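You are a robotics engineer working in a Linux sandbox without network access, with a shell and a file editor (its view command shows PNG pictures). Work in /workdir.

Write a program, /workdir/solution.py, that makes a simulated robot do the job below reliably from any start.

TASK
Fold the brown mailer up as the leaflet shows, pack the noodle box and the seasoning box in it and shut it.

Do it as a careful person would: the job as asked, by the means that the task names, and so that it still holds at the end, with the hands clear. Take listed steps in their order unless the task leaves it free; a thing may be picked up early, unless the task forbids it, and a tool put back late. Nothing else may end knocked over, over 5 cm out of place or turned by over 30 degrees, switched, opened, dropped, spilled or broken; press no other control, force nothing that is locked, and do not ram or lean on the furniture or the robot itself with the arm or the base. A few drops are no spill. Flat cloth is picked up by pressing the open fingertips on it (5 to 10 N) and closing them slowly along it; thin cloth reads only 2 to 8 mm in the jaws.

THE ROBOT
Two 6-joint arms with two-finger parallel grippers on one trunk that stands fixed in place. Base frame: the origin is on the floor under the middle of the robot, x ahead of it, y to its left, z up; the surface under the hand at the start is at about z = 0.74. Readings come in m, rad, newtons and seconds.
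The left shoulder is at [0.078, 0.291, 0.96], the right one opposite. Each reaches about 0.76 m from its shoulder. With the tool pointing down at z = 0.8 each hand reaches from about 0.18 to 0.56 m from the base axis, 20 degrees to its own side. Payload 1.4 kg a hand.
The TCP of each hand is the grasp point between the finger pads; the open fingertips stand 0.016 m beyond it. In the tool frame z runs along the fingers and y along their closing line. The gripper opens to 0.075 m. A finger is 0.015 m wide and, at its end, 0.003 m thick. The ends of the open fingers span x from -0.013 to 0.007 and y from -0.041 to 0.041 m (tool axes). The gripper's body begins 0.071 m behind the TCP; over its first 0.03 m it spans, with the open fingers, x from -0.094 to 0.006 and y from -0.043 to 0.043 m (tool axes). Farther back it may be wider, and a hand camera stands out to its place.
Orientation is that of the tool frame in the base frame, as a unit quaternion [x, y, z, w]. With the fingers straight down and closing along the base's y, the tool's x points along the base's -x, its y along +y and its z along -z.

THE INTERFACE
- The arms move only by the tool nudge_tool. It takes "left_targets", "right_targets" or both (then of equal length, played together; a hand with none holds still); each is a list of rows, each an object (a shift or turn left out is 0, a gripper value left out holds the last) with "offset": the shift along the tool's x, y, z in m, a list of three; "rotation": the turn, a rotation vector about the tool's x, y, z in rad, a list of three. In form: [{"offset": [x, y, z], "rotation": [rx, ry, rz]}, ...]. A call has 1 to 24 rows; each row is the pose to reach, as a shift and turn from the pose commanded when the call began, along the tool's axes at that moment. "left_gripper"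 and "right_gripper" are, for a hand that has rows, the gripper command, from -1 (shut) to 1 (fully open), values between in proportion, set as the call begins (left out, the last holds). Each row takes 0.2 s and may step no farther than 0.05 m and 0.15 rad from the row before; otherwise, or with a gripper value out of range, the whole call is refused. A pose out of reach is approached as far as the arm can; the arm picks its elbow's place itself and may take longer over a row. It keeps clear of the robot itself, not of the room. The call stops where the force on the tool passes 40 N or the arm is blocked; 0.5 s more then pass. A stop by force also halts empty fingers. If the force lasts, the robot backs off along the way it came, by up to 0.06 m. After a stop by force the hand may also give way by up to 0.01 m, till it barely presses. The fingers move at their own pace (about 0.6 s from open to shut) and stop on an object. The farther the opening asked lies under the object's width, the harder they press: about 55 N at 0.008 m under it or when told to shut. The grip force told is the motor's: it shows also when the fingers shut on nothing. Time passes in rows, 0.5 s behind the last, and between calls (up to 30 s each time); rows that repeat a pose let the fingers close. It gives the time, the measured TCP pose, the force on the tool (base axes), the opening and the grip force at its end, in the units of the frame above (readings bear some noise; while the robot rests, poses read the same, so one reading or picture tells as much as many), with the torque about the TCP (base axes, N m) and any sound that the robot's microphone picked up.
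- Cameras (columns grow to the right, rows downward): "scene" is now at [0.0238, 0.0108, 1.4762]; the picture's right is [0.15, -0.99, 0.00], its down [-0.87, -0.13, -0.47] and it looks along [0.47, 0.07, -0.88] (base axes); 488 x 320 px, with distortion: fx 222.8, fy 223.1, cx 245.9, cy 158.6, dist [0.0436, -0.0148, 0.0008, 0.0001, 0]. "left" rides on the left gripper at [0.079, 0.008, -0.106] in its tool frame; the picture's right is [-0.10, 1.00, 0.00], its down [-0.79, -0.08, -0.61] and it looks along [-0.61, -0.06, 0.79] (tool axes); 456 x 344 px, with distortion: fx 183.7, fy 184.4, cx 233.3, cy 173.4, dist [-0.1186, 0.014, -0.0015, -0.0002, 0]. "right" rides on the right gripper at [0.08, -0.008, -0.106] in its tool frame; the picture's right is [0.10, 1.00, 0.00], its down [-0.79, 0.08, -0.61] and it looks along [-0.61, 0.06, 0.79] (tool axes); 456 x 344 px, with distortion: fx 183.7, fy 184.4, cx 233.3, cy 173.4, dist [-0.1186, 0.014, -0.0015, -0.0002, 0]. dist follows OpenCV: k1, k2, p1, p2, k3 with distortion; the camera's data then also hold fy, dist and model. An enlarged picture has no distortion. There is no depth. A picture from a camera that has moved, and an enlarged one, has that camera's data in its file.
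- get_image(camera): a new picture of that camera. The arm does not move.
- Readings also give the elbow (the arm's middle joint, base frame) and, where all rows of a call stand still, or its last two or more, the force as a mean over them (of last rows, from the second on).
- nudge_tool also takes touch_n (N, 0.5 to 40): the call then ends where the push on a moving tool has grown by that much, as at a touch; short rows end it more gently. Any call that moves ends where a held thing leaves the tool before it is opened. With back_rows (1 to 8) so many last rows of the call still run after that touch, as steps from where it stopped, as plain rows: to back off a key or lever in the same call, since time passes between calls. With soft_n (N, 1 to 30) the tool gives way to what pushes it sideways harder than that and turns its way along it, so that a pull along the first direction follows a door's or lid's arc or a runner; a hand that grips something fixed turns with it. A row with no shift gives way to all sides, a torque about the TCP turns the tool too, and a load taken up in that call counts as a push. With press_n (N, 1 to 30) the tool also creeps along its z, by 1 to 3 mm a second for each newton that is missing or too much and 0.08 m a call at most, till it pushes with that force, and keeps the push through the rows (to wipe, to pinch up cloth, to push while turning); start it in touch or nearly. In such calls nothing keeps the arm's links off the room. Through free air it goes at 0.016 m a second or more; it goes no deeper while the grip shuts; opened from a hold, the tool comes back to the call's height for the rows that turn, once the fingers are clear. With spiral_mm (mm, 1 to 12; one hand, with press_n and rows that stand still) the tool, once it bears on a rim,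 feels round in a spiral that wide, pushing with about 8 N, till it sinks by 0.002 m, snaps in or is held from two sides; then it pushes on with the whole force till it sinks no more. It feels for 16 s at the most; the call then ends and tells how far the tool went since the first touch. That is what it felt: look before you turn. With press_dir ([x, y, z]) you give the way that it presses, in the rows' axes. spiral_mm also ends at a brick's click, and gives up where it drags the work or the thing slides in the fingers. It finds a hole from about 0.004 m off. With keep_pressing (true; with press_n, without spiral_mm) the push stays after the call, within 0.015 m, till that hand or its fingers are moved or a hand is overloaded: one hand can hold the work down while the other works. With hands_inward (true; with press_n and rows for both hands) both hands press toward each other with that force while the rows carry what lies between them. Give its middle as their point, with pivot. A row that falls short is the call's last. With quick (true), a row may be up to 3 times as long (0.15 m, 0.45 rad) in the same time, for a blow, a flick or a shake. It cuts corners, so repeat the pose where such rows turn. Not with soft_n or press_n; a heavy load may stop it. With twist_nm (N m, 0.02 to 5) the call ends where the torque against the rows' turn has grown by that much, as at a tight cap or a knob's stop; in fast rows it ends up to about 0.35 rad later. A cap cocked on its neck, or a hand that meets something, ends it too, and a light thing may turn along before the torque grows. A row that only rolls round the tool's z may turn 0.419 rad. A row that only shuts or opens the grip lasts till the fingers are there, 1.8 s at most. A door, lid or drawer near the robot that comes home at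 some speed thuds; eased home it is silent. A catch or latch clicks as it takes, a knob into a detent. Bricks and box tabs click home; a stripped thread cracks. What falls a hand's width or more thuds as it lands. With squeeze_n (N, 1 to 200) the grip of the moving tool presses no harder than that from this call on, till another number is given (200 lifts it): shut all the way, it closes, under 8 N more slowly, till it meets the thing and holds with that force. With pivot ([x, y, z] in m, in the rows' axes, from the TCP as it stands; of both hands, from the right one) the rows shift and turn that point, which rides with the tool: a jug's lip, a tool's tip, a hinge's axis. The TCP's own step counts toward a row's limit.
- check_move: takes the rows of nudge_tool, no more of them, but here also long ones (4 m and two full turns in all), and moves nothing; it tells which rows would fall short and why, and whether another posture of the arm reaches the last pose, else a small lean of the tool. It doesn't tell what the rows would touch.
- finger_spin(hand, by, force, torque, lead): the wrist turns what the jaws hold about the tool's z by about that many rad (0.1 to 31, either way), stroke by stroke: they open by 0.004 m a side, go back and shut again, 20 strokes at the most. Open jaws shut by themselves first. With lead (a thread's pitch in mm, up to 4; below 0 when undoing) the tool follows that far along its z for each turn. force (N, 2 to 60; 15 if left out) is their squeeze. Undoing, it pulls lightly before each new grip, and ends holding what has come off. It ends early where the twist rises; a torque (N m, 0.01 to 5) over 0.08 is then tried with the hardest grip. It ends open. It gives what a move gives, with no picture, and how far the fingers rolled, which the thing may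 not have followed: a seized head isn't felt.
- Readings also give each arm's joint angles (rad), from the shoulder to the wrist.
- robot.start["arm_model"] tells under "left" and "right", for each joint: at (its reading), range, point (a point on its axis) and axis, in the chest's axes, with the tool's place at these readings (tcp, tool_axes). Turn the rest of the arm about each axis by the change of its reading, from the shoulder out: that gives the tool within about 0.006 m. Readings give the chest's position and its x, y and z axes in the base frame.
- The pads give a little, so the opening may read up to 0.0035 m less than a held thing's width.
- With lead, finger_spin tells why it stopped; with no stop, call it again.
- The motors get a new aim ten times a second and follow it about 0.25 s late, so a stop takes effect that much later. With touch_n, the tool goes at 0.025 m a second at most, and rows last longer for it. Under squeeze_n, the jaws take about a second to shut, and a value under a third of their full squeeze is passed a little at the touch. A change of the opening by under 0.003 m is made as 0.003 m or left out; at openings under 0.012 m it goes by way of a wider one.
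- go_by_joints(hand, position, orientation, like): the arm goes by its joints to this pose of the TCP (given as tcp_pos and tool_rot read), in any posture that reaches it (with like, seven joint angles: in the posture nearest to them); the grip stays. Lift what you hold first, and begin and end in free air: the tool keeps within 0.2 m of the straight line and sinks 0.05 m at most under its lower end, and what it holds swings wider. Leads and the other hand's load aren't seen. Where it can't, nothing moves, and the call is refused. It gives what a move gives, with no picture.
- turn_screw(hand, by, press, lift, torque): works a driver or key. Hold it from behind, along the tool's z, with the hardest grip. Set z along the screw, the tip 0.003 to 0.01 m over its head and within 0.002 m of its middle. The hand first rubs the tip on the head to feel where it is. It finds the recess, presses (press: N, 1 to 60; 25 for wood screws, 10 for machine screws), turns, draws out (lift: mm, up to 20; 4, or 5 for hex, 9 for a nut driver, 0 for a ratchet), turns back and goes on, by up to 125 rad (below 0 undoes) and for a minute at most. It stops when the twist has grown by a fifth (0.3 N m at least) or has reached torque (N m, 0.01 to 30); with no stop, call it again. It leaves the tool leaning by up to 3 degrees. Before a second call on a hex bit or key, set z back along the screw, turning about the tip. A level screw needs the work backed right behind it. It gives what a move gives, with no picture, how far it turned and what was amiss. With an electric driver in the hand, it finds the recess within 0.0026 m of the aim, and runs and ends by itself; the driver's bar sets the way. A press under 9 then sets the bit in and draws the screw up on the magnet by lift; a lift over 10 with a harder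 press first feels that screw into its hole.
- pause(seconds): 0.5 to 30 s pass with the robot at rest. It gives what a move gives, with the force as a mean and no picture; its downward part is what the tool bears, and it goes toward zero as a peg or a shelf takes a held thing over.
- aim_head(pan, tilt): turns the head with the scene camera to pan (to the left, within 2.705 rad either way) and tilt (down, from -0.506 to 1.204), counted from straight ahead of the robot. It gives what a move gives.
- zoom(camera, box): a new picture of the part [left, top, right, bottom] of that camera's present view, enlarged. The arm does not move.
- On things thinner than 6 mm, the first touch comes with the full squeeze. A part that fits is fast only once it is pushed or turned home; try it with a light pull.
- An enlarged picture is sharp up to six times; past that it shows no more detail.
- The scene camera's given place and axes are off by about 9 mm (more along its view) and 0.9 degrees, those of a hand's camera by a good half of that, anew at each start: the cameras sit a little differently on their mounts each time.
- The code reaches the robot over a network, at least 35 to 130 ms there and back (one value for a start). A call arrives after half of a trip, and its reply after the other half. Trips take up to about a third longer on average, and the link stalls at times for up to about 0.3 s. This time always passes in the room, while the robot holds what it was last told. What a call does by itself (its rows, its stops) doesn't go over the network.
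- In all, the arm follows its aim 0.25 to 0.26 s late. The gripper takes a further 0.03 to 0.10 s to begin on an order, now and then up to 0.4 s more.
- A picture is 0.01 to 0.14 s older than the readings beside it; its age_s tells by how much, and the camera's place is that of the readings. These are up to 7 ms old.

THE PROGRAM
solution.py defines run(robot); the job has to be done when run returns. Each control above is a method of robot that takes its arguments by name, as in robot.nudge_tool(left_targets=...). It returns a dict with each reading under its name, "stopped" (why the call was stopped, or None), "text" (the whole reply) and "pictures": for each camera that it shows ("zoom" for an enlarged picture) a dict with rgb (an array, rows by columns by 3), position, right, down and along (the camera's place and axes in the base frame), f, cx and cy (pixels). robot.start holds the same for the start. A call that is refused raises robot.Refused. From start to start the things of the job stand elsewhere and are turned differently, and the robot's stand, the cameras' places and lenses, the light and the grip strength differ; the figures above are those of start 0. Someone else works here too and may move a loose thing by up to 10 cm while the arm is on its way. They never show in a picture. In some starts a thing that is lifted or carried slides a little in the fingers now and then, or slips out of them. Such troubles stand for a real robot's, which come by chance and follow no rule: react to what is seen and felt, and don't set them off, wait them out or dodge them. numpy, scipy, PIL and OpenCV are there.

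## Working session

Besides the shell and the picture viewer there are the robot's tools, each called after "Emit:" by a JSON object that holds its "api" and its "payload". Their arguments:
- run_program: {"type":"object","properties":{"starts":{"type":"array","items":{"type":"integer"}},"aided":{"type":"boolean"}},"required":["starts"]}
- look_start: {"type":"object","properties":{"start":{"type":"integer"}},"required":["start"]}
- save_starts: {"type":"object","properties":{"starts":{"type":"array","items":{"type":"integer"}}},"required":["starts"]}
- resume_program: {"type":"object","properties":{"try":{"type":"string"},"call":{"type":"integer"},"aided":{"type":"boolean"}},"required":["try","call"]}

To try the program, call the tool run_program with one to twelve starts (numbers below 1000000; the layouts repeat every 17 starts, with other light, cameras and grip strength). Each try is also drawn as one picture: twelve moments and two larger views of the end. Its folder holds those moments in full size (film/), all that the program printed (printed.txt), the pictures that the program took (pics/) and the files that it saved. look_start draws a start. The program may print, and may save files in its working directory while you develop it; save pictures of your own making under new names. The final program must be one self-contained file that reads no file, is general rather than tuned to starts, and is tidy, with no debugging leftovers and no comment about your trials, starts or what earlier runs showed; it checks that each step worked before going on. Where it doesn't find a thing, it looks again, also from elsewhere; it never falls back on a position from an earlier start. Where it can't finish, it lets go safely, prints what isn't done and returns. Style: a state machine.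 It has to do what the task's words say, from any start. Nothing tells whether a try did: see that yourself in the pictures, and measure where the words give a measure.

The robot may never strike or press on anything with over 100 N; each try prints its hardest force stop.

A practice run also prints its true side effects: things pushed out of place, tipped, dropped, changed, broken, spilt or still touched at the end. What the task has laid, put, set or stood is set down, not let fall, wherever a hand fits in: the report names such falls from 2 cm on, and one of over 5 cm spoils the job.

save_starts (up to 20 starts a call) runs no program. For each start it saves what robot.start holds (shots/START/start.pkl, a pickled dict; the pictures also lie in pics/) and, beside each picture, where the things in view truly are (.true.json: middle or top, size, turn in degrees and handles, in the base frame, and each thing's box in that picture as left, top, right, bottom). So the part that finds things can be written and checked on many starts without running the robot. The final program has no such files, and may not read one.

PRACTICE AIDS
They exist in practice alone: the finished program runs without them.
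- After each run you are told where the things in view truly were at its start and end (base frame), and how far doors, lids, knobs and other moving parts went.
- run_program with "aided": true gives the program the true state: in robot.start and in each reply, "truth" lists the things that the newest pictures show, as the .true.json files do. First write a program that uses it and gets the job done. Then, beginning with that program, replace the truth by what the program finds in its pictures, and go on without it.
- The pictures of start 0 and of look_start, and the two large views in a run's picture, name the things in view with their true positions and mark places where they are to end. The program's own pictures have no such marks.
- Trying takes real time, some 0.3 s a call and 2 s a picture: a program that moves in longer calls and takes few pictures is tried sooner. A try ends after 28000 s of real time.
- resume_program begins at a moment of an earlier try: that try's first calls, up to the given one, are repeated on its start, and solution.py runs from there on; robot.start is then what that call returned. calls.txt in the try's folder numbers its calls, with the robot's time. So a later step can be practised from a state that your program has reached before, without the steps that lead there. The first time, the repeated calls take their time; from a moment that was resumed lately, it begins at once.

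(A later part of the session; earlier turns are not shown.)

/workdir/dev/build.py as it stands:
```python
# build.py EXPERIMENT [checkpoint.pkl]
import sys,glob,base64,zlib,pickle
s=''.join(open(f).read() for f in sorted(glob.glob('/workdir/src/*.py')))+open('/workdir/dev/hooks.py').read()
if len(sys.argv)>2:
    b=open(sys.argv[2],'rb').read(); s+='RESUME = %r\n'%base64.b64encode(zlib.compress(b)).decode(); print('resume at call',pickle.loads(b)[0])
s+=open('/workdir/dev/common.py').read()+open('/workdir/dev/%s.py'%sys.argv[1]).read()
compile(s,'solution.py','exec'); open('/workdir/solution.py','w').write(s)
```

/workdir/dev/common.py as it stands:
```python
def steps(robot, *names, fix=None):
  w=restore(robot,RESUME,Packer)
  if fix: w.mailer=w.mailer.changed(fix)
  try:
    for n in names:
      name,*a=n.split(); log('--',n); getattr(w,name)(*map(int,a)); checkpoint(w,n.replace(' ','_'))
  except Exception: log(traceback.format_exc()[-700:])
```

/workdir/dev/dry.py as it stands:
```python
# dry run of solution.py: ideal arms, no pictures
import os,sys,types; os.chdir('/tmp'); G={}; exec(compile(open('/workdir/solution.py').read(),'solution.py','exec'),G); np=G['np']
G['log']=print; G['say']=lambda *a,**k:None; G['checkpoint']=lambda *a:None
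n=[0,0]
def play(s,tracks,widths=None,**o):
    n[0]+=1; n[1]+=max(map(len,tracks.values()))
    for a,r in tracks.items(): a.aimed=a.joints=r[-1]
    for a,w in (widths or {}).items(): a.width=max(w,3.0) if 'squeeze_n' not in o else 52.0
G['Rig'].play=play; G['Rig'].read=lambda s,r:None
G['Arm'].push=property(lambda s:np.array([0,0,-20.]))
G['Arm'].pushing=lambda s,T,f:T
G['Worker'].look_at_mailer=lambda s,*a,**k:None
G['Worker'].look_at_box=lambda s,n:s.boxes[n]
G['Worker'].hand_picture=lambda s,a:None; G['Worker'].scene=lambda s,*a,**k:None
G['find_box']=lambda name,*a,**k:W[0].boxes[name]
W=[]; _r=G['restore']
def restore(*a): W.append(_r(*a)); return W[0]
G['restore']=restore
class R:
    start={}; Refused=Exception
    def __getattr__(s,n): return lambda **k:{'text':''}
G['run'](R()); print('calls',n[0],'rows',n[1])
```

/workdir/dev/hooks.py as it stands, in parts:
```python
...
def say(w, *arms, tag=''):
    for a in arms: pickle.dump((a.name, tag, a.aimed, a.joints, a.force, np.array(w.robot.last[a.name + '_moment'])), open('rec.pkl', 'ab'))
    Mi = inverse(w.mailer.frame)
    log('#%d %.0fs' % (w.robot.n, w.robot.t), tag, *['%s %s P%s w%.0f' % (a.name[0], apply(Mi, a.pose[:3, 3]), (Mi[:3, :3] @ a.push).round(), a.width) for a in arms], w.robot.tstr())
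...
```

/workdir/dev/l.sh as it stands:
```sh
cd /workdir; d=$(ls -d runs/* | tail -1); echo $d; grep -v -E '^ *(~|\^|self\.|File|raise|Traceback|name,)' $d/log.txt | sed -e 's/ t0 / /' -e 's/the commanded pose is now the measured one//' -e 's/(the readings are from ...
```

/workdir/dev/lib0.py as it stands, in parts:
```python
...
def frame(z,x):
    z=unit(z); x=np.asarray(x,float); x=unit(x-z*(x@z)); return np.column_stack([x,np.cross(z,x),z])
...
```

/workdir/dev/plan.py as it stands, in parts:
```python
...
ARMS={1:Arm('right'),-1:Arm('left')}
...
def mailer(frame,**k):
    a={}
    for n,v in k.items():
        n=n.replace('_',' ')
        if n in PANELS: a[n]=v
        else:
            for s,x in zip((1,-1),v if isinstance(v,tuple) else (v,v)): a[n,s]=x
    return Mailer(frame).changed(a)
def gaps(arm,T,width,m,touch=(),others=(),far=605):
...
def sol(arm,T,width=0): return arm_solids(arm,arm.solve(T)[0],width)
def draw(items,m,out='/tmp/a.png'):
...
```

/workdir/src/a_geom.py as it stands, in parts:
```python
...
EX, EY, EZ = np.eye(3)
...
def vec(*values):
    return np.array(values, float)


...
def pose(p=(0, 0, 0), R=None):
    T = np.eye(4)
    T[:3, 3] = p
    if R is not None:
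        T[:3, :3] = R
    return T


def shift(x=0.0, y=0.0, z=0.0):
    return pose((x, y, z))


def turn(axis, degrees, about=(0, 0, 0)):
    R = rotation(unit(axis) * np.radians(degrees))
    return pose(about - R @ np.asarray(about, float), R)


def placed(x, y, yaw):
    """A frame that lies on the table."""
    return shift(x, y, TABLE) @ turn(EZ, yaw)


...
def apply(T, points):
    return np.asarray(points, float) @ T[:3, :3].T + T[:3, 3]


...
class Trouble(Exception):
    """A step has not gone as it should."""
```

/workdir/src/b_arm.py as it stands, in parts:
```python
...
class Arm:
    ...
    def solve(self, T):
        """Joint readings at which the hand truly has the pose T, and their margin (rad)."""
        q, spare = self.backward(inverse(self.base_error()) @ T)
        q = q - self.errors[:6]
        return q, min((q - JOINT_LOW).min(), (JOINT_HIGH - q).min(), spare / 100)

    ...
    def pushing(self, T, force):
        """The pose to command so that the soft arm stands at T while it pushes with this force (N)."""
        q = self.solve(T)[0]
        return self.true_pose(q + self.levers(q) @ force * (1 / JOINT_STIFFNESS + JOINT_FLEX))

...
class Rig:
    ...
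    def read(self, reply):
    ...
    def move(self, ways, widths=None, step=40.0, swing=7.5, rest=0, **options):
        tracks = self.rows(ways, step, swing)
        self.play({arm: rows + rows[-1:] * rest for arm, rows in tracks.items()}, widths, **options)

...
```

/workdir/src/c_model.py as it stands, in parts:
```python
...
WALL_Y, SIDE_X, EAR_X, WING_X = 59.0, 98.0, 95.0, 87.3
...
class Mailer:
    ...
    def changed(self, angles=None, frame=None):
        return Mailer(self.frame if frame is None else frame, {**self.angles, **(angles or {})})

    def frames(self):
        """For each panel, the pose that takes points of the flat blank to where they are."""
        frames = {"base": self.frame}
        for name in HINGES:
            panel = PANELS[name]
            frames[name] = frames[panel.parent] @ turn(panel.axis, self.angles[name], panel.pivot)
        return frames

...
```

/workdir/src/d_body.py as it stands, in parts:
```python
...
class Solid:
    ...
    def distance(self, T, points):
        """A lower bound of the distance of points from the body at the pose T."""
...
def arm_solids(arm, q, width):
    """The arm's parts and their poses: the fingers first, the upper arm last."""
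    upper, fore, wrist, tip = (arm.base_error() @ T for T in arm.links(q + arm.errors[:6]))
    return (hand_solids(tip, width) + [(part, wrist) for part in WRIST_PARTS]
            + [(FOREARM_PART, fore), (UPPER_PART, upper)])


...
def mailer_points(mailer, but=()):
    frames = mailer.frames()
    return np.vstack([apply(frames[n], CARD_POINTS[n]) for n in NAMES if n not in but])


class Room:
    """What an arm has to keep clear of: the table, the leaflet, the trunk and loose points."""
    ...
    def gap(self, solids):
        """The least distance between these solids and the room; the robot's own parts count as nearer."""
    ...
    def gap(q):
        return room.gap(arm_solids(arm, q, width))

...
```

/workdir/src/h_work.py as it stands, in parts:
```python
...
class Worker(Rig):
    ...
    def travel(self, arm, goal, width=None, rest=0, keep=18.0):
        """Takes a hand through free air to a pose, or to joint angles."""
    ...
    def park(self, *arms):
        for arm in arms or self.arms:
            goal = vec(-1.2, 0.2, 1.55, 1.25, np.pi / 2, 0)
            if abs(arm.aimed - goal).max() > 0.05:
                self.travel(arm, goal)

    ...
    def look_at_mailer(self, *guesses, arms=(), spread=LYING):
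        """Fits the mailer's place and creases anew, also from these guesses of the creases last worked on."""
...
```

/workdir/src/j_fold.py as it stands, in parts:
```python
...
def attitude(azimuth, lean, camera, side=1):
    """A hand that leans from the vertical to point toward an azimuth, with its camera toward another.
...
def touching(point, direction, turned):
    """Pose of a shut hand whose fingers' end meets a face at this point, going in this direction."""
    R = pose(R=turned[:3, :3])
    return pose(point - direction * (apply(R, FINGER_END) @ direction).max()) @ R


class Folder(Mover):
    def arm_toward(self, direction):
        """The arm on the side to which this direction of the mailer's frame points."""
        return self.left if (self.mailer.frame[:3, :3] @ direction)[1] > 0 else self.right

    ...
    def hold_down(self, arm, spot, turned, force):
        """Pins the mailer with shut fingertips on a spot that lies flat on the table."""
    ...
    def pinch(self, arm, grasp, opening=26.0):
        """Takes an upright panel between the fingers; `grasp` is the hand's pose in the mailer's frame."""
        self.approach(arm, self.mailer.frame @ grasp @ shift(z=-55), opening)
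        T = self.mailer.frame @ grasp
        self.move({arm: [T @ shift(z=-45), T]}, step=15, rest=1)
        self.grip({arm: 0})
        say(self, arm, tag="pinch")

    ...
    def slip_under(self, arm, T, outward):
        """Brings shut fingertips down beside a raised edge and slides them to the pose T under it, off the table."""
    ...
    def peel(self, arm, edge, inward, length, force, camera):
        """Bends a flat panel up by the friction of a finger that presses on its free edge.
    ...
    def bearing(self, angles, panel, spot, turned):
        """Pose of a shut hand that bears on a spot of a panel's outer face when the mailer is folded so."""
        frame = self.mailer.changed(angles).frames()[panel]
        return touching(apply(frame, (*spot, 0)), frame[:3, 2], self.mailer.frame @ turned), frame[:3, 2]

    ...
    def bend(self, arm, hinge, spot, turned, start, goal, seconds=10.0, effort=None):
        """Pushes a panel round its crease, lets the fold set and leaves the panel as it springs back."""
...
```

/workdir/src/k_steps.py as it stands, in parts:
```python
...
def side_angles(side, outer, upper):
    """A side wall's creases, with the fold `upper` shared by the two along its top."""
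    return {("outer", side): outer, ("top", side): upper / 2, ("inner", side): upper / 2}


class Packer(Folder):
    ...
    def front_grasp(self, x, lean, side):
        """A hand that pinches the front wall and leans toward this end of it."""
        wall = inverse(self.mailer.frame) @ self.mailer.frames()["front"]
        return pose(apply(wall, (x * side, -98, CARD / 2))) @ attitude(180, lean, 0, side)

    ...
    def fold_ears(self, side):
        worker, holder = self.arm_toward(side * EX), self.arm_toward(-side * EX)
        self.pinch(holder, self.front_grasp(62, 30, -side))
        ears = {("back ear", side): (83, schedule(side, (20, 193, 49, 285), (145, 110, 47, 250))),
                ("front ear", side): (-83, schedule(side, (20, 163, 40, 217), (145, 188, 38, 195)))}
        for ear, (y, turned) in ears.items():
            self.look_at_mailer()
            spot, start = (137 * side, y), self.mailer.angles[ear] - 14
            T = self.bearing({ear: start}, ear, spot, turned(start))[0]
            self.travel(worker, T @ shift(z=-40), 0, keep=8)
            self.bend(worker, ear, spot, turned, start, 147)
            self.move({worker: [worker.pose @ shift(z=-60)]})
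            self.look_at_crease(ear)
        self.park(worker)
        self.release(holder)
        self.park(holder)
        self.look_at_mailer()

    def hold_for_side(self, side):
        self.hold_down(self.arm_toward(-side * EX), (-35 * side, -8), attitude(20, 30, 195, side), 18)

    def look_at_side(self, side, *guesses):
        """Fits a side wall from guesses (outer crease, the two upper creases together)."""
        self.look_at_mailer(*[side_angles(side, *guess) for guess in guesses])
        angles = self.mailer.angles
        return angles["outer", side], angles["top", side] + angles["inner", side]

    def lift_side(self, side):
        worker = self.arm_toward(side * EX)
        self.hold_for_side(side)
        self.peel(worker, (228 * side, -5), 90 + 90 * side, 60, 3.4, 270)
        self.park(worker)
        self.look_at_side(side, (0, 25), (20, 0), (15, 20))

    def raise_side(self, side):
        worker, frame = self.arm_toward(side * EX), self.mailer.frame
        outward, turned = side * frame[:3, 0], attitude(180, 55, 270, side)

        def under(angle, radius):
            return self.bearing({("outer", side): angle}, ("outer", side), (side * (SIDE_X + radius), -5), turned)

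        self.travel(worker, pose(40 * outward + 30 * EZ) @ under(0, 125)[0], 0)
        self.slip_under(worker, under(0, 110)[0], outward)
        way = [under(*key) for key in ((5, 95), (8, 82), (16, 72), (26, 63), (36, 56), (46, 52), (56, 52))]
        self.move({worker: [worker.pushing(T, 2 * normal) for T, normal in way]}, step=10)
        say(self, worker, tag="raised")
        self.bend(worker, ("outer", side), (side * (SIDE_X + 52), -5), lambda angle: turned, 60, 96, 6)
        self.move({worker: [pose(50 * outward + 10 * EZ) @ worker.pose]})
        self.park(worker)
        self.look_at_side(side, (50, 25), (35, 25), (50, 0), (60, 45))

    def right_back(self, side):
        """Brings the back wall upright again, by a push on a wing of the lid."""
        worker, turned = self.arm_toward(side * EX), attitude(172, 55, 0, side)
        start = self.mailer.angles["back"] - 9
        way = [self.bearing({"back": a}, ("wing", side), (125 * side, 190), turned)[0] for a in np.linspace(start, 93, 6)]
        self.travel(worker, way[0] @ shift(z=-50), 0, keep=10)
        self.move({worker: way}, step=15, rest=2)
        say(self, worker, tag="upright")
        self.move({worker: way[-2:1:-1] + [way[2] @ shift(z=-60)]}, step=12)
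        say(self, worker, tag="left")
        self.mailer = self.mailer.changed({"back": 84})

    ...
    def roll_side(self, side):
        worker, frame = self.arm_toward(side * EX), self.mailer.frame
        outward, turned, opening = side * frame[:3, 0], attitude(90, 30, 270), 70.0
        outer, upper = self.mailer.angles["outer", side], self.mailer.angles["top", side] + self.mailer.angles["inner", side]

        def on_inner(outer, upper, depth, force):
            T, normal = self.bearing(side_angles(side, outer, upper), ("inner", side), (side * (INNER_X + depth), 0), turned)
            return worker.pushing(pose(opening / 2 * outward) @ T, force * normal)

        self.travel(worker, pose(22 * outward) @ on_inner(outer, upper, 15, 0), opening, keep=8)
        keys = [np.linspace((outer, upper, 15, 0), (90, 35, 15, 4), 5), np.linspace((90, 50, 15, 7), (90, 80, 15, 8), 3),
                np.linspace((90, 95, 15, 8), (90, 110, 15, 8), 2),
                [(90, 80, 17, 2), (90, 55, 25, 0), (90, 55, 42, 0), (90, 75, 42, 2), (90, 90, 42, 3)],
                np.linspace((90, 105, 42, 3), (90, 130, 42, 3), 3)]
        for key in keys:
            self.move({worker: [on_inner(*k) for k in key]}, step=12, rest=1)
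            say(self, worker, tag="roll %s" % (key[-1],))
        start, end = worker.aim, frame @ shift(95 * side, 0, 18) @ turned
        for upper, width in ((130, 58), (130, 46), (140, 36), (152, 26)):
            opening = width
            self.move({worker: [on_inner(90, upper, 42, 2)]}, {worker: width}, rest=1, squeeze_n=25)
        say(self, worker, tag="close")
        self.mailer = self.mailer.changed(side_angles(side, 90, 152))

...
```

View /tmp/a.png

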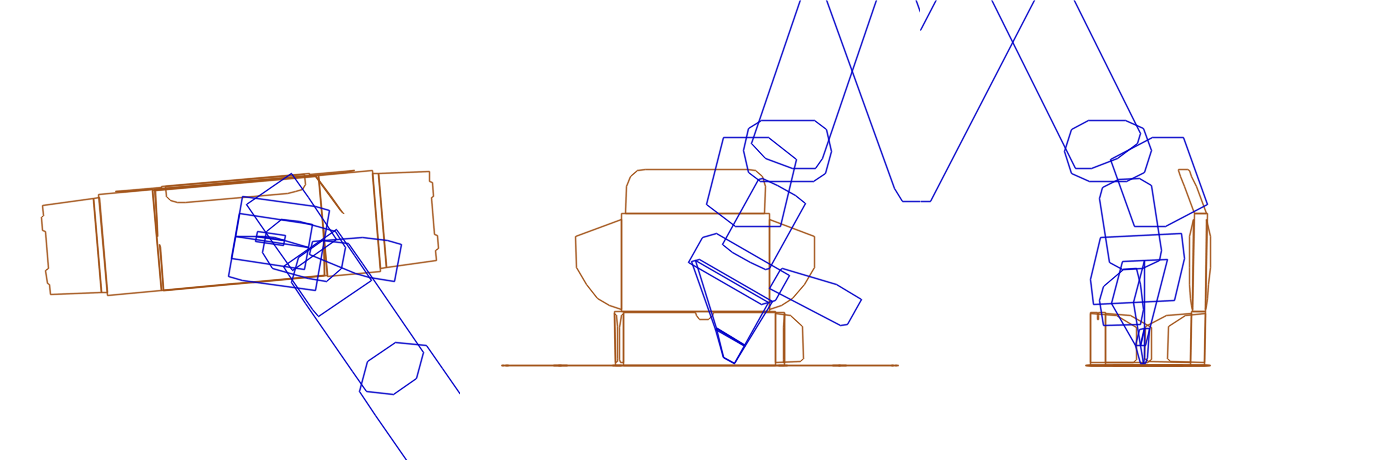

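```bash
cd /workdir && cat > /tmp/t.py <<'E'
exec(open('/workdir/dev/plan.py').read())
from scipy.optimize import differential_evolution
cases=[]
for x,yaw in ((372,-85),(388,-95)):
    m=mailer(placed(x,0,yaw),front=91,back=91,flap=26,front_ear=88,back_ear=88)
    P=mailer_points(m,but=['base',('outer',1),('outer',-1),('top',1),('top',-1),('inner',1),('inner',-1)])
    P2=mailer_points(m.changed(side_angles(-1,90,180)),but=['base'])
    W=[sol(ARMS[1],m.frame@shift(*p)@attitude(90,30,270),w) for p,w in (((100,0,60),70),((92,0,25),40))]
    cases.append((m,P2,[np.vstack([apply(F,s.skin) for s,F in S[:9]])[::3] for S in W]))
def ev(v,full=False):
    out=[]
    for m,P,W in cases:
        for z in (0,35):
            T=m.frame@touching(vec(v[0],v[1],3),-EZ,attitude(*v[2:]))@shift(z=-z)
            q,mg=ARMS[-1].solve(T); S=arm_solids(ARMS[-1],q,0)
            out.append([np.degrees(mg)*2,min(s.distance(F,P) for s,F in S),min(s.distance(F,w) for s,F in S[:9] for w in W)-5 if z==0 else 99,Room([],600).gap(S[4:])])
    out=np.min(out,0)
    return out if full else -out.min()-0.05*np.minimum(out,40).sum()-0.08*v[0]+0.1*max(0,v[3]-30)
print(ev([-35,-8,20,30,195],True))
for cam in ((150,270),(-60,90)):
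    r=differential_evolution(ev,[(-60,0),(-20,35),(0,90),(5,45),cam],popsize=8,maxiter=25,seed=0,polish=False)
    print(r.x.round(),ev(r.x,True))
E
time python3 /tmp/t.py
```

```text
[ 98.47 -12.98  12.51  41.34]
[-26. -15.  21.  31. 177.] [89.29  3.9   8.18 41.31]
[-24.  -5.  78.  26. -56.] [69.61  3.42  3.76 41.06]
real	0m18.347s
user	0m17.962s
sys	0m0.056s
```

```bash
cd /workdir && for r in 030 033; do grep -A40 -E 'lift_side|roll_side' runs/${r}_start0/log.txt | sed -e 's/ \(T\|Lid\|Lw\|Lbe\|Lfe\)=[0-9-]*//g' -e 's/  */ /g' -e 's/ t0 / /' | cut -c1-170 | head -22; done
```

```text
-- lift_side 1
 look#240 0.95 n251 off[3. 1.] -0.5 
#241 573s hold l [-38. -12.3 3.7] P[ 0. 0. -19.] w0 M[372, -9, 741] y-88.0 B=73 F=79 Rbe=78 Rfe=87
#243 580s edge r [212.3 -5.9 -0.1] P[-10. 0. -7.] w30 M[372, -9, 741] y-88.0 B=73 F=79 Rbe=78 Rfe=87
#244 583s peeled r [187.1 -5.9 50.2] P[-8. 1. -2.] w30 M[372, -9, 741] y-88.0 B=73 F=79 Rbe=78 Rfe=87 Ri=41 Rt=14
 look#247 0.98 n284 off[3. 1.] -0.6 Ro=1/0 Rt=6/0 Ri=6/16
== checkpoint lift_side_1 call 247 t 588 M[372, -9, 741] y-88.0 B=73 F=79 Rbe=78 Rfe=87
-- raise_side 1
#250 595s beside 12.0 r [239.2 -7.2 12.7] P[0. 2. 1.] w0 M[372, -9, 741] y-88.0 B=73 F=79 Rfe=87 Ri=16
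#251 596s under r [210.4 -9.8 5. ] P[-1. 2. 1.] w0 M[372, -9, 741] y-88.0 B=73 F=79 Rbe=78 Rfe=87 Ri=17 Rt=2
#252 599s raised r [133.5 -7.4 37. ] P[-4. 1. 1.] w0 M[374, -7, 741] y-87.0 B=73 F=79 Rbe=78 Rfe=87 Ri=16 Ro=46 Rt=2
#253 602s bend ('outer', 1) 96 short 0.3 r [96.1 -7.9 51.1] P[-1. 0. 1.] w0 M[374, -7, 741] y-87.0 B=73 F=79 Rbe=90 Rfe=90 Ri=16 Ro=90 Rt=2
#254 608s held r [95.9 -8. 51.3] P[-1. 0. 1.] w0 M[374, -7, 741] y-87.0 B=73 F=79 Rbe=90 Rfe=90 Ri=16 Ro=90 Rt=2
 look#258 0.97 n279 off[2. 1.] -0.5 Ro=49/50 Rt=10/2 Ri=10/16
== checkpoint raise_side_1 call 258 t 615 M[374, -7, 741] y-87.0 B=73 F=79 Rbe=79 Rfe=87 Ro=50
-- roll_side 1
#260 622s roll [90. 45.] r [ 94.5 2.1 105.2] P[-1. -3. 3.] w52 M[374, -7, 741] y-87.0 B=73 F=79 Rbe=92 Rfe=93 Ri=31 Ro=91 Rt=10
#262 624s roll [90. 90.] r [79.7 -0.4 75.2] P[-0. -1. 1.] w52 M[374, -7, 741] y-87.0 B=73 F=79 Rbe=93 Rfe=94 Ri=69 Ro=91 Rt=18
#264 625s roll [ 90. 130.] r [86.1 -3.1 45.1] P[ 1. 1. -4.] w52 M[374, -7, 741] y-87.0 B=73 F=79 Rbe=89 Rfe=89 Ri=113 Ro=90 Rt=16
#266 626s close r [82.7 0.3 42.8] P[ 1. 3. -7.] w43 M[374, -7, 741] y-87.0 B=73 F=79 Rbe=90 Rfe=90 Ri=116 Ro=90 Rt=15
#267 628s close r [82.3 1. 41.1] P[ 1. 4. -11.] w36 M[374, -7, 741] y-87.0 B=73 F=79 Rbe=90 Rfe=90 Ri=116 Ro=90 Rt=18
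#268 628s close r [83.3 0.9 39.8] P[ 0. 8. -20.] w34 M[374, -7, 741] y-87.0 B=74 F=79 Rbe=90 Rfe=90 Ri=116 Ro=90 Rt=21
-- roll_side 1
#263 636s roll [90. 35. 15. 4.] r [122.9 1.3 86.9] P[-2. -1. -0.] w70 M[374, -7, 741] y-87.0 B=81 F=79 Rbe=91 Rfe=91 Ri=26 Rw=2 Ro=91 Rt=9
#264 638s roll [90. 80. 15. 8.] r [110.5 1.6 75.9] P[ 0. -3. -0.] w70 M[374, -7, 741] y-88.0 B=81 F=79 Rbe=101 Rfe=99 Ri=41 Rw=2 Ro=92 Rt=32
#265 639s roll [ 90. 110. 15. 8.] r [114.2 1.9 67.7] P[ 2. -3. -2.] w70 M[374, -7, 741] y-88.0 B=81 F=79 Rbe=89 Rfe=88 Ri=40 Rw=2 Ro=86 Rt=63
#266 642s roll (90, 90, 42, 3) r [86.2 -2.8 73.4] P[ 0. 1. -4.] w70 M[374, -7, 741] y-88.0 B=81 F=79 Rbe=89 Rfe=89 Ri=33 Rw=2 Ro=88 Rt=56
#267 644s roll [ 90. 130. 42. 3.] r [93.1 -2.4 45.2] P[ 1. 2. -5.] w70 M[374, -7, 741] y-88.0 B=81 F=79 Rbe=89 Rfe=89 Ri=61 Rw=2 Ro=88 Rt=65
#271 648s close r [86.6 0.9 34.3] P[-1. 2. -8.] w26 M[374, -7, 741] y-88.0 B=81 F=80 Rbe=94 Rfe=94 Ri=96 Rw=2 Ro=91 Rt=58
== checkpoint roll_side_1 call 271 t 648 M[374, -7, 741] y-88.0 B=81 F=80 Rbe=94 Rfe=94 Ri=96 Rw=2 Ro=91 Rt=58
-- free_holder 1
 !! #272 stopped in row 2 (right hand): the held thing left the tool; the commanded pose is now the measured one
))
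 ~~~~~~~~~~~^^^^^^^^^^^^^^^^^^^^^^^^^^^^^
 File "solution.py", line 1358, in let_go
 self.move({arm: [arm.pose, T]}, step=7, rest=1)
 ~~~~~~~~~^^^^^^^^^^^^^^^^^^^^^^^^^^^^^^^^^^^^^^
 File "solution.py", line 301, in move
 self.play({arm: rows + rows[-1:] * rest for arm, rows in tracks.items()}, widths, **options)
 ~~~~~~~~~^^^^^^^^^^^^^^^^^^^^^^^^^^^^^^^^^^^^^^^^^^^^^^^^^^^^^^^^^^^^^^^^^^^^^^^^^^^^^^^^^^^
 File "solution.py", line 279, in play
 raise Trouble("a move was cut short: %s" % (reply["stopped"] or "out of reach"))
<run_path>.Trouble: a move was cut short: stopped in row 2 (right hand): the held thing left the tool; the commanded pose is now the measured one
```

```bash
cd /workdir && cat > /tmp/t.py <<'E'
exec(open('/workdir/dev/plan.py').read())
for xp,lean in ((-20,35),(-20,45),(-30,35),(-40,30),(-40,40)):
  out=[]
  for x,yaw in ((372,-85),(388,-95)):
    m=mailer(placed(x,0,yaw),front=90,back=91,flap=26,front_ear=88,back_ear=88)
    W=[sol(ARMS[1],m.frame@shift(*p)@attitude(90,30,270),w) for p,w in (((105,-5,60),70),((92,-5,25),40))]
    T=m.frame@shift(xp,-59,40.5)@attitude(180,lean,0,-1)
    out.append(np.r_[gaps(ARMS[-1],T,3,m,touch=['front'],others=W)[[0,1,3,4]],gaps(ARMS[1],m.frame@shift(92,-5,20)@attitude(90,30,270),20,m,touch=[('front ear',1),('back ear',1)])[[0,1,3]]])
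  print(xp,lean,np.min(out,0).round())
cv2.imwrite('/tmp/a.png',draw([sol(ARMS[-1],T)]+W,m))
E
time python3 /tmp/t.py
```

```text
-20 35 [47.  1. 40. 15. 48.  3. 39.]
-20 45 [39.  6. 41. 34. 48.  3. 39.]
-30 35 [45.  3. 42. 22. 48.  3. 39.]
-40 30 [48.  2. 42. 23. 48.  3. 39.]
-40 40 [40.  8. 40. 40. 48.  3. 39.]
real	0m0.746s
user	0m0.783s
sys	0m0.080s
```

View /tmp/a.png

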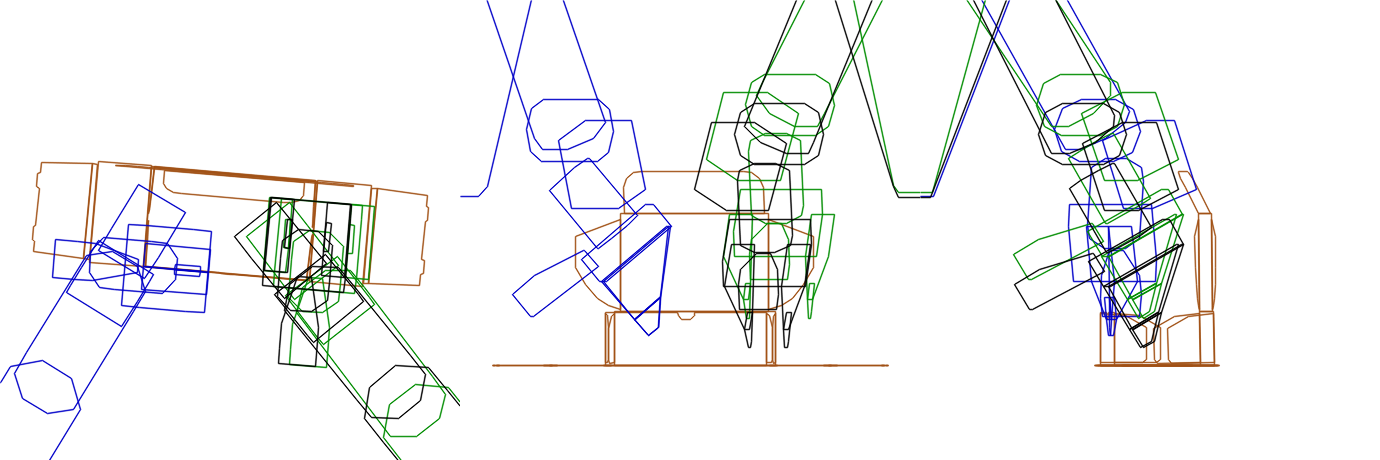

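```bash
cd /workdir && python3 - <<'E'
p='src/k_steps.py'; s=open(p).read()
s=s.replace('''        self.hold_down(self.arm_toward(-side * EX), (-35 * side, -8), attitude(20, 30, 195, side), 18)
''','''        self.hold_front(self.arm_toward(-side * EX), self.front_grasp(26, 47, -side), 20)

    def hold_front(self, arm, grasp, force):
        """Pinches the front wall and presses the mailer on the table by it."""
        self.pinch(arm, grasp)
        self.move({arm: [arm.pushing(self.mailer.frame @ grasp, -force * EZ)]}, step=4, rest=1)
        say(self, arm, tag="pressed")
''')
s=s.replace("self.peel(worker, (228 * side, -5)","self.peel(worker, (228 * side, -45)")
s=s.replace("(side * (SIDE_X + radius), -5)","(side * (SIDE_X + radius), -35)").replace("(side * (SIDE_X + 52), -5)","(side * (SIDE_X + 52), -35)")
s=s.replace("attitude(90, 30, 270)","attitude(90, 40, 270)")
open(p,'w').write(s)
E
cat > /tmp/t.py <<'E'
exec(open('/workdir/dev/plan.py').read())
for xp,lean in ((-26,47),(-26,52),(-62,30),(-62,45)):
  out=[]
  for x,yaw in ((372,-85),(388,-95)):
   for up in (0,45):
    m=mailer(placed(x,0,yaw),front=90,back=91,flap=26,front_ear=88,back_ear=88)
    W=[sol(ARMS[1],m.frame@shift(*p)@attitude(90,40,270),w) for p,w in (((105,-5,60),70),((92,-5,25),40))]
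    T=m.frame@shift(xp,-59,40.5)@attitude(180,lean,0,-1)@shift(z=-up)
    out.append(np.r_[gaps(ARMS[-1],T,3,m,touch=['front'],others=W)[[0,1,3,4]],gaps(ARMS[1],m.frame@shift(92,0,20+up)@attitude(90,40,270),20,m,touch=[('front ear',1),('back ear',1)])[[0,1,3]]])
  print(xp,lean,np.min(out,0).round())
E
python3 /tmp/t.py; python3 dev/build.py x6 runs/041_start0/ck_right_back_-1.pkl && python3 dev/dry.py | tail -12
```

```text
-26 47 [34. 13. 40. 40. 39. 11. 35.]
-26 52 [30. 19. 29. 40. 39. 11. 35.]
-62 30 [44.  3. 41. 40. 39. 11. 35.]
-62 45 [32.  2. 40. 52. 39. 11. 35.]
resume at call 268
Traceback (most recent call last):
  File "solution.py", line 1754, in steps
    name,*a=n.split(); log('--',n); getattr(w,name)(*map(int,a)); checkpoint(w,n.replace(' ','_'))
                                    ~~~~~~~~~~~~~~~^^^^^^^^^^^^^
  File "solution.py", line 1646, in roll_side
    self.travel(worker, pose(22 * outward) @ on_inner(outer, upper, 15, 0), opening, keep=8)
    ~~~~~~~~~~~^^^^^^^^^^^^^^^^^^^^^^^^^^^^^^^^^^^^^^^^^^^^^^^^^^^^^^^^^^^^^^^^^^^^^^^^^^^^^
  File "solution.py", line 1010, in travel
    raise Trouble("the %s arm finds no free way" % arm.name)
Trouble: the left arm finds no free way

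calls 18 rows 155
```

```bash
cd /workdir && python3 - <<'E'
p='src/k_steps.py'; s=open(p).read()
s=s.replace("self.travel(worker, pose(22 * outward) @ on_inner","self.travel(worker, pose(32 * outward) @ on_inner")
s=s.replace('''        self.park(worker)
        self.look_at_side(side, (0, 25), (20, 0), (15, 20))''','''        self.mailer = self.mailer.changed(side_angles(side, 0, 16))
        self.park(worker)
        self.look_at_side(side, (0, 30), (20, 0), (15, 20))''')
open(p,'w').write(s)
E
python3 dev/build.py x6 runs/041_start0/ck_right_back_-1.pkl && python3 dev/dry.py | tail -3
```

```text
resume at call 268
-- roll_side -1
-- home_side -1
calls 37 rows 244
```

Emit:
{"api": "resume_program", "payload": {"try": "041_start0", "call": 268, "aided": true}}

```text
start 0: the program ran to its end; ended at 699 s after 25 calls; force stops 1, the hardest at 70 N; side effects: kit box front is still touched; kit box left inner is still touched; picture: runs/043_start0/film.png
truly, at the start (base frame, m): brown mailer middle [0.408, -0.043, 0.741], turned -27.0 degrees; noodle box middle [0.5, 0.472, 0.751], turned 47.0 degrees; brown mailer inside top [0.41, -0.039, 0.743], turned -27.0 degrees; seasoning box middle [0.326, -0.277, 0.749], turned 115.0 degrees; brown mailer front wall middle [0.367, -0.123, 0.741], turned to 0.0 degrees (shut 90.0, open 0.0); brown mailer left front ear middle [0.26, -0.066, 0.741], turned to -0.0 degrees (shut 90.0, open 0.0); brown mailer left outer wall middle [0.293, 0.017, 0.741], turned to -0.0 degrees (shut 90.0, open 0.0); brown mailer left back ear middle [0.342, 0.092, 0.741], turned to 0.0 degrees (shut 90.0, open 0.0); brown mailer left lid wing middle [0.393, 0.168, 0.741], turned to 0.0 degrees (shut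 90.0, open 0.0); brown mailer left wall top middle [0.262, 0.033, 0.741], turned to -0.0 degrees (shut 90.0, open 0.0); brown mailer left inner wall middle [0.231, 0.049, 0.741], turned to -0.0 degrees (shut 90.0, open 0.0); brown mailer right front ear middle [0.475, -0.178, 0.741], turned to -0.0 degrees (shut 90.0, open 0.0); brown mailer back wall middle [0.45, 0.038, 0.741], turned to -0.0 degrees (shut 90.0, open 0.0); brown mailer right outer wall middle [0.524, -0.103, 0.741], turned to -0.0 degrees (shut 90.0, open 0.0); brown mailer lid middle [0.491, 0.117, 0.741], turned to -0.0 degrees (shut 90.0, open 0.0); brown mailer right wall top middle [0.554, -0.119, 0.741], turned to 0.0 degrees (shut 90.0, open 0.0)
truly, at the end (base frame, m): brown mailer middle [0.379, -0.01, 0.741], turned -85.0 degrees; noodle box middle [0.464, 0.47, 0.751], turned 1.0 degrees; brown mailer inside top [0.383, -0.01, 0.743], turned -85.0 degrees; seasoning box middle [0.32, -0.453, 0.749], turned 180.0 degrees; brown mailer front wall middle [0.32, -0.015, 0.773], turned to 89.6 degrees (shut 90.0, open 0.0); brown mailer left inner wall middle [0.363, 0.188, 0.741], turned to 1.8 degrees (shut 90.0, open 0.0); brown mailer right front ear middle [0.354, -0.109, 0.772], turned to 86.1 degrees (shut 90.0, open 0.0); brown mailer left wall top middle [0.366, 0.154, 0.742], turned to -2.0 degrees (shut 90.0, open 0.0); brown mailer right outer wall middle [0.389, -0.14, 0.742], turned to 0.3 degrees (shut 90.0, open 0.0); brown mailer right back ear middle [0.425, -0.115, 0.772], turned to 59.0 degrees (shut 90.0, open 0.0); brown mailer left outer wall middle [0.368, 0.12, 0.742], turned to 0.2 degrees (shut 90.0, open 0.0); brown mailer back wall middle [0.439, -0.005, 0.773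], turned to 87.9 degrees (shut 90.0, open 0.0); brown mailer left front ear middle [0.338, 0.082, 0.772], turned to 90.5 degrees (shut 90.0, open 0.0); brown mailer lid middle [0.442, -0.005, 0.862], turned to 0.1 degrees (shut 90.0, open 0.0); brown mailer right wall top middle [0.392, -0.174, 0.742], turned to -0.2 degrees (shut 90.0, open 0.0); brown mailer right lid wing middle [0.451, -0.115, 0.863], turned to 0.1 degrees (shut 90.0, open 0.0)
truly, parts that move: brown mailer front wall turns from 90 (shut) to 0 (open) degrees: 0 at the start, 0 to 89.9 on the way, 89.6 at the end; brown mailer left front ear turns from 90 (shut) to 0 (open) degrees: -0 at the start, -0 to 97.4 on the way, 90.5 at the end; brown mailer left outer wall turns from 90 (shut) to 0 (open) degrees: -0 at the start, -0 to 0.2 on the way, 0.2 at the end; brown mailer left back ear turns from 90 (shut) to 0 (open) degrees: 0 at the start, 0 to 87.5 on the way, 87.4 at the end; brown mailer left lid wing turns from 90 (shut) to 0 (open) degrees: 0 at the start, 0 to 1.3 on the way, 1.3 at the end; brown mailer left wall top turns from 90 (shut) to 0 (open) degrees: -0 at the start, -2 to -0 on the way, -2 at the end; brown mailer left inner wall turns from 90 (shut) to 0 (open) degrees: -0 at the start, -0.1 to 2.7 on the way, 1.8 at the end; brown mailer right front ear turns from 90 (shut) to 0 (open) degrees: -0 at the start, -0 to 86.1 on the way, 86.1 at the end
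```

```bash
cd /workdir && bash dev/l.sh 'T\|Lid\|Lw\|Rbe\|Rfe'
```

```text
runs/043_start0
-- look_at_mailer
 look#269 0.95 n320 off[3 1] 0.2 
== checkpoint look_at_mailer call 269 t 636 M[377, -11, 741] y-85.0 B=89 F=90 Lbe=88 Lfe=90
-- lift_side -1
 look#272 0.95 n268 off[3 2] 0.1 
#274 647s pinch r [25.1 -59.8 42.5] P[-1 1 -3] w3 M[377, -11, 741] y-85.0 B=88 F=90 Lbe=87 Lfe=90
#275 650s pressed r [24.7 -61.6 39.5] P[1 -0 -21] w3 M[377, -11, 742] y-85.0 B=88 F=90 Lbe=87 Lfe=90
#277 658s edge l [-217 -46.9 -0.3] P[11 0 -5] w30 M[377, -10, 742] y-85.0 B=88 F=90 Lbe=87 Lfe=90
#278 662s peeled l [-164 -39.3 51.7] P[-1 0 4] w30 M[377, -10, 742] y-85.0 B=88 F=90 Lbe=87 Lfe=90 Li=3 Lt=-2
 look#281 0.93 n236 off[3 1] 0.3 Lo=1/0 Lt=-1/-2 Li=1/3
== checkpoint lift_side_-1 call 281 t 667 M[377, -10, 742] y-85.0 B=88 F=90 Lbe=87 Lfe=90
-- raise_side -1
#284 674s beside 12.0 l [-239.5 -36.8 12.4] P[1 1 -0] w0 M[377, -10, 742] y-85.0 B=88 F=90 Lfe=90 Li=3 Lt=-2
#285 675s under l [-209.2 -38.8 5.3] P[-1 1 3] w0 M[377, -10, 742] y-85.0 B=88 F=90 Lbe=87 Lfe=90 Li=3 Lt=-2
#286 678s raised l [-128.3 -39.7 46.3] P[3 1 -2] w0 M[377, -10, 742] y-85.0 B=88 F=90 Lbe=87 Lfe=90 Li=3 Lt=-2
#287 680s bend ('outer', -1) 96 short -0.2 l [-95.1 -38.9 55 ] P[2 1 -1] w0 M[377, -10, 742] y-85.0 B=88 F=90 Lbe=87 Lfe=96 Li=3 Lt=-2
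#288 687s held l [-94.7 -38.4 55 ] P[1 0 -1] w0 M[377, -10, 742] y-85.0 B=88 F=90 Lbe=87 Lfe=97 Li=3 Lt=-2
 look#292 0.92 n234 off[3 1] 0.4 Lo=1/0 Lt=-0/-2 Li=2/3
== checkpoint raise_side_-1 call 292 t 694 M[377, -9, 742] y-85.0 B=88 F=90 Lbe=87 Lfe=90
-- roll_side -1
 !! #293 stopped in row 16 (left hand): the force on the tool passed its limit at 70 N 
<run_path>.Trouble: a move was cut short: stopped in row 16 (left hand): the force on the tool passed its limit at 70 N 
```

```bash
cd /workdir && python3 - <<'E'
p='src/k_steps.py'; s=open(p).read()
old=s[s.index("    def hold_for_side(self, side):"):s.index("    def right_back(self, side):")]
new='''    def press_on(self, arm, grasp, force):
        """The pose at which a hand that pinches the mailer presses it on the table."""
        return arm.pushing(self.mailer.frame @ grasp, -force * EZ)

    def look_at_side(self, side, *guesses):
        """Fits a side wall from guesses (outer crease, the two upper creases together)."""
        self.look_at_mailer(*[side_angles(side, *guess) for guess in guesses])
        angles = self.mailer.angles
        return angles["outer", side], angles["top", side] + angles["inner", side]

    def raise_side(self, side):
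        """Tilts the mailer so that a finger gets under a side flap, and folds this up."""
        worker, holder = self.arm_toward(side * EX), self.arm_toward(-side * EX)
        grasp, turned = self.front_grasp(26, 47, -side), attitude(180, 55, 270, side)
        self.pinch(holder, grasp)
        frame = self.mailer.frame
        outward = side * frame[:3, 0]

        def under(angle, radius):
            return self.bearing({("outer", side): angle}, ("outer", side), (side * (SIDE_X + radius), -35), turned)

        self.travel(worker, pose(40 * outward + 30 * EZ) @ under(0, 125)[0], 0)
        self.move({holder: [frame @ turn(EY, -7 * side, (-SIDE_X * side, 0, 0)) @ grasp]}, step=5, swing=2, rest=1)
        say(self, holder, tag="tilted")
        self.slip_under(worker, under(0, 112)[0], outward)
        self.move({holder: [self.press_on(holder, grasp, 12)], worker: [under(12, 114)[0]]}, step=6, swing=2, rest=1)
        say(self, worker, holder, tag="level")
        way = [under(*key) for key in ((22, 114), (32, 112), (42, 108), (50, 95), (56, 75), (60, 52))]
        self.move({worker: [worker.pushing(T, 1.5 * normal) for T, normal in way]}, step=14)
        say(self, worker, tag="raised")
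        self.bend(worker, ("outer", side), (side * (SIDE_X + 52), -35), lambda angle: turned, 66, 96, 6)
        self.move({worker: [pose(70 * outward + 10 * EZ) @ worker.pose]})
        self.park(worker)
        if self.look_at_side(side, (50, 0), (35, 0), (0, 0), (50, 30))[0] < 35:
            raise Trouble("the side wall does not come up")

'''
s=s.replace(old,new)
old=s[s.index("        self.travel(worker, pose(32 * outward) @ on_inner"):s.index("                np.linspace((90, 95, 15, 8)")]
new='''        edge = apply(self.mailer.frames()["inner", side], (231 * side, 0, 0))
        T = on_inner(90, 0, 15, 0)
        self.travel(worker, pose(((edge - T[:3, 3]) @ outward + opening / 2 + 28) * outward) @ T, opening, keep=8)
        keys = [np.linspace((90, 0, 15, 0), (90, 35, 15, 4), 2), np.linspace((90, 50, 15, 7), (90, 80, 15, 8), 3),
'''
s=s.replace(old,new)
open(p,'w').write(s)
E
cat > dev/x6.py <<'E'
def run(robot): steps(robot,'look_at_mailer','raise_side -1','roll_side -1','home_side -1')
E
python3 dev/build.py x6 runs/041_start0/ck_right_back_-1.pkl && python3 dev/dry.py | tail -3
```

```text
resume at call 268
-- roll_side -1
-- home_side -1
calls 33 rows 192
```

Emit:
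{"api": "resume_program", "payload": {"try": "041_start0", "call": 268, "aided": true}}

```text
start 0: the program ran to its end; ended at 694 s after 29 calls; force stops 1, the hardest at 41 N; side effects: kit box front is still touched; kit box left inner is still touched; picture: runs/044_start0/film.png
truly, at the start (base frame, m): brown mailer middle [0.408, -0.043, 0.741], turned -27.0 degrees; noodle box middle [0.5, 0.472, 0.751], turned 47.0 degrees; brown mailer inside top [0.41, -0.039, 0.743], turned -27.0 degrees; seasoning box middle [0.326, -0.277, 0.749], turned 115.0 degrees; brown mailer front wall middle [0.367, -0.123, 0.741], turned to 0.0 degrees (shut 90.0, open 0.0); brown mailer left front ear middle [0.26, -0.066, 0.741], turned to -0.0 degrees (shut 90.0, open 0.0); brown mailer left outer wall middle [0.293, 0.017, 0.741], turned to -0.0 degrees (shut 90.0, open 0.0); brown mailer left back ear middle [0.342, 0.092, 0.741], turned to 0.0 degrees (shut 90.0, open 0.0); brown mailer left lid wing middle [0.393, 0.168, 0.741], turned to 0.0 degrees (shut 90.0, open 0.0); brown mailer left wall top middle [0.262, 0.033, 0.741], turned to -0.0 degrees (shut 90.0, open 0.0); brown mailer left inner wall middle [0.231, 0.049, 0.741], turned to -0.0 degrees (shut 90.0, open 0.0); brown mailer right front ear middle [0.475, -0.178, 0.741], turned to -0.0 degrees (shut 90.0, open 0.0); brown mailer back wall middle [0.45, 0.038, 0.741], turned to -0.0 degrees (shut 90.0, open 0.0); brown mailer right outer wall middle [0.524, -0.103, 0.741], turned to -0.0 degrees (shut 90.0, open 0.0); brown mailer lid middle [0.491, 0.117, 0.741], turned to -0.0 degrees (shut 90.0, open 0.0); brown mailer right wall top middle [0.554, -0.119, 0.741],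 turned to 0.0 degrees (shut 90.0, open 0.0)
truly, at the end (base frame, m): brown mailer middle [0.375, -0.016, 0.741], turned -85.0 degrees; brown mailer inside top [0.379, -0.016, 0.743], turned -85.0 degrees; seasoning box middle [0.32, -0.453, 0.749], turned 180.0 degrees; brown mailer left inner wall middle [0.364, 0.099, 0.786], turned to -139.0 degrees (shut 90.0, open 0.0); brown mailer front wall middle [0.316, -0.022, 0.773], turned to 90.5 degrees (shut 90.0, open 0.0); brown mailer left wall top middle [0.366, 0.081, 0.808], turned to -6.4 degrees (shut 90.0, open 0.0); brown mailer left outer wall middle [0.366, 0.081, 0.773], turned to 90.6 degrees (shut 90.0, open 0.0); brown mailer left front ear middle [0.334, 0.072, 0.771], turned to 97.4 degrees (shut 90.0, open 0.0); brown mailer right front ear middle [0.351, -0.116, 0.771], turned to 86.0 degrees (shut 90.0, open 0.0); brown mailer left back ear middle [0.402, 0.08, 0.774], turned to 93.4 degrees (shut 90.0, open 0.0); brown mailer left lid wing middle [0.433, 0.1, 0.862], turned to 1.2 degrees (shut 90.0, open 0.0); brown mailer right outer wall middle [0.387, -0.146, 0.742], turned to 0.7 degrees (shut 90.0, open 0.0); brown mailer right back ear middle [0.424, -0.121, 0.773], turned to 59.0 degrees (shut 90.0, open 0.0); brown mailer back wall middle [0.436, -0.011, 0.773], turned to 85.3 degrees (shut 90.0, open 0.0); brown mailer right wall top middle [0.39, -0.181, 0.742], turned to 0.1 degrees (shut 90.0, open 0.0); brown mailer lid middle [0.443, -0.01, 0.862], turned to 0.1 degrees (shut 90.0, open 0.0)
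truly, parts that move: brown mailer front wall turns from 90 (shut) to 0 (open) degrees: 0 at the start, 0 to 91.2 on the way, 90.5 at the end; brown mailer left front ear turns from 90 (shut) to 0 (open) degrees: -0 at the start, -0 to 119.1 on the way, 97.4 at the end; brown mailer left outer wall turns from 90 (shut) to 0 (open) degrees: -0 at the start, -0 to 91.3 on the way, 90.6 at the end; brown mailer left back ear turns from 90 (shut) to 0 (open) degrees: 0 at the start, 0 to 116.9 on the way, 93.4 at the end; brown mailer left lid wing turns from 90 (shut) to 0 (open) degrees: 0 at the start, 0 to 1.3 on the way, 1.2 at the end; brown mailer left wall top turns from 90 (shut) to 0 (open) degrees: -0 at the start, -6.4 to 49.7 on the way, -6.4 at the end; brown mailer left inner wall turns from 90 (shut) to 0 (open) degrees: -0 at the start, -140 to 4.4 on the way, -139 at the end; brown mailer right front ear turns from 90 (shut) to 0 (open) degrees: -0 at the start, -0 to 86.1 on the way, 86 at the end
```

```bash
cd /workdir && bash dev/l.sh 'T\|Lid\|Lw\|Rbe\|Rfe'
```

```text
runs/044_start0
-- look_at_mailer
 look#269 0.95 n320 off[3 1] 0.2 
== checkpoint look_at_mailer call 269 t 636 M[377, -11, 741] y-85.0 B=89 F=90 Lbe=88 Lfe=90
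-- raise_side -1
 look#272 0.94 n266 off[3 2] 0.1 
#274 647s pinch r [25.5 -60.9 42.4] P[-2 1 -4] w3 M[376, -10, 742] y-84.0 B=88 F=90 Lbe=87 Lfe=90
#276 652s tilted r [31.5 -58.9 48.4] P[1 -0 2] w3 M[377, -12, 750] y-85.0 t5 B=88 F=90 Lfe=90 Ro=5
#278 654s beside 12.0 l [-243 -37.1 12.5] P[7 0 -4] w0 M[377, -12, 750] y-85.0 t5 B=88 F=90 Lfe=90 Ro=5
#279 656s under l [-211.7 -39 6.3] P[1 1 0] w0 M[377, -12, 750] y-85.0 t5 B=88 F=90 Lbe=87 Lfe=90 Ro=5
#280 658s level l [-211.5 -35.5 16.6] P[-2 -1 3] w0 r [26.4 -60.3 42.2] P[-8 1 -26] w3 M[376, -13, 742] y-85.0 B=88 F=90 Lbe=87 Lfe=90 Li=4 Lo=10 Lt=5
#281 661s raised l [-125.8 -40.8 49.3] P[3 2 -2] w0 M[376, -13, 742] y-85.0 B=88 F=90 Lbe=87 Lfe=90 Li=1 Lo=60
#282 663s bend ('outer', -1) 96 short 1.1 l [-96.6 -38.8 53.6] P[6 1 -3] w0 M[376, -13, 742] y-85.0 B=88 F=90 Lbe=90 Lfe=90 Lo=90
#283 664s bend ('outer', -1) 96 short 0.9 l [-96.6 -38.6 51.8] P[5 1 -1] w0 M[376, -13, 742] y-85.0 B=88 F=90 Lbe=90 Lfe=90 Lo=90
#284 670s held l [-96.5 -37.8 51.2] P[4 1 -0] w0 M[376, -13, 742] y-85.0 B=88 F=90 Lbe=90 Lfe=90 Lo=90
 look#288 0.94 n240 off[3 1] 0.2 Lo=49/50 Lt=0/0 Li=0/1
== checkpoint raise_side_-1 call 288 t 677 M[376, -12, 742] y-85.0 B=88 F=90 Lbe=88 Lfe=90 Lo=50
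-- roll_side -1
#290 684s roll [90 35 15 4] l [-204.8 -9.7 90.5] P[22 6 -19] w68 M[376, -12, 741] y-85.0 B=87 F=90 Lbe=117 Lfe=117 Li=-83 Lo=91 Lt=13
#291 685s roll [90 80 15 8] l [-206.3 -14.4 80.7] P[21 3 -22] w68 M[376, -14, 742] y-84.0 t1 B=87 F=90 Lbe=117 Lfe=117 Li=-100 Lo=91 Lt=15
#292 686s roll [90 110 15 8] l [-207.4 -20.3 68.6] P[18 4 -20] w68 M[374, -13, 743] y-83.0 t1 B=87 F=91 Lbe=117 Lfe=117 Li=-105 Lo=91 Lt=9
#293 690s roll (90, 90, 42, 3) l [-202 -17.5 87.3] P[26 7 -24] w68 M[375, -15, 742] y-84.0 t1 B=87 F=91 Lbe=116 Lfe=119 Li=-131 Lo=91 Lt=50
#294 691s roll [90 130 42 3] l [-156.9 -16.7 50.3] P[11 16 -31] w68 M[375, -16, 741] y-85.0 B=86 F=90 Lbe=103 Lfe=113 Li=-140 Lo=91 Lt=-5
 !! #297 stopped in row 2 (left hand): the force on the tool passed its limit at 41 N 
 2)]}, {worker: width}, rest=1, squeeze_n=25)
<run_path>.Trouble: a move was cut short: stopped in row 2 (left hand): the force on the tool passed its limit at 41 N 
```

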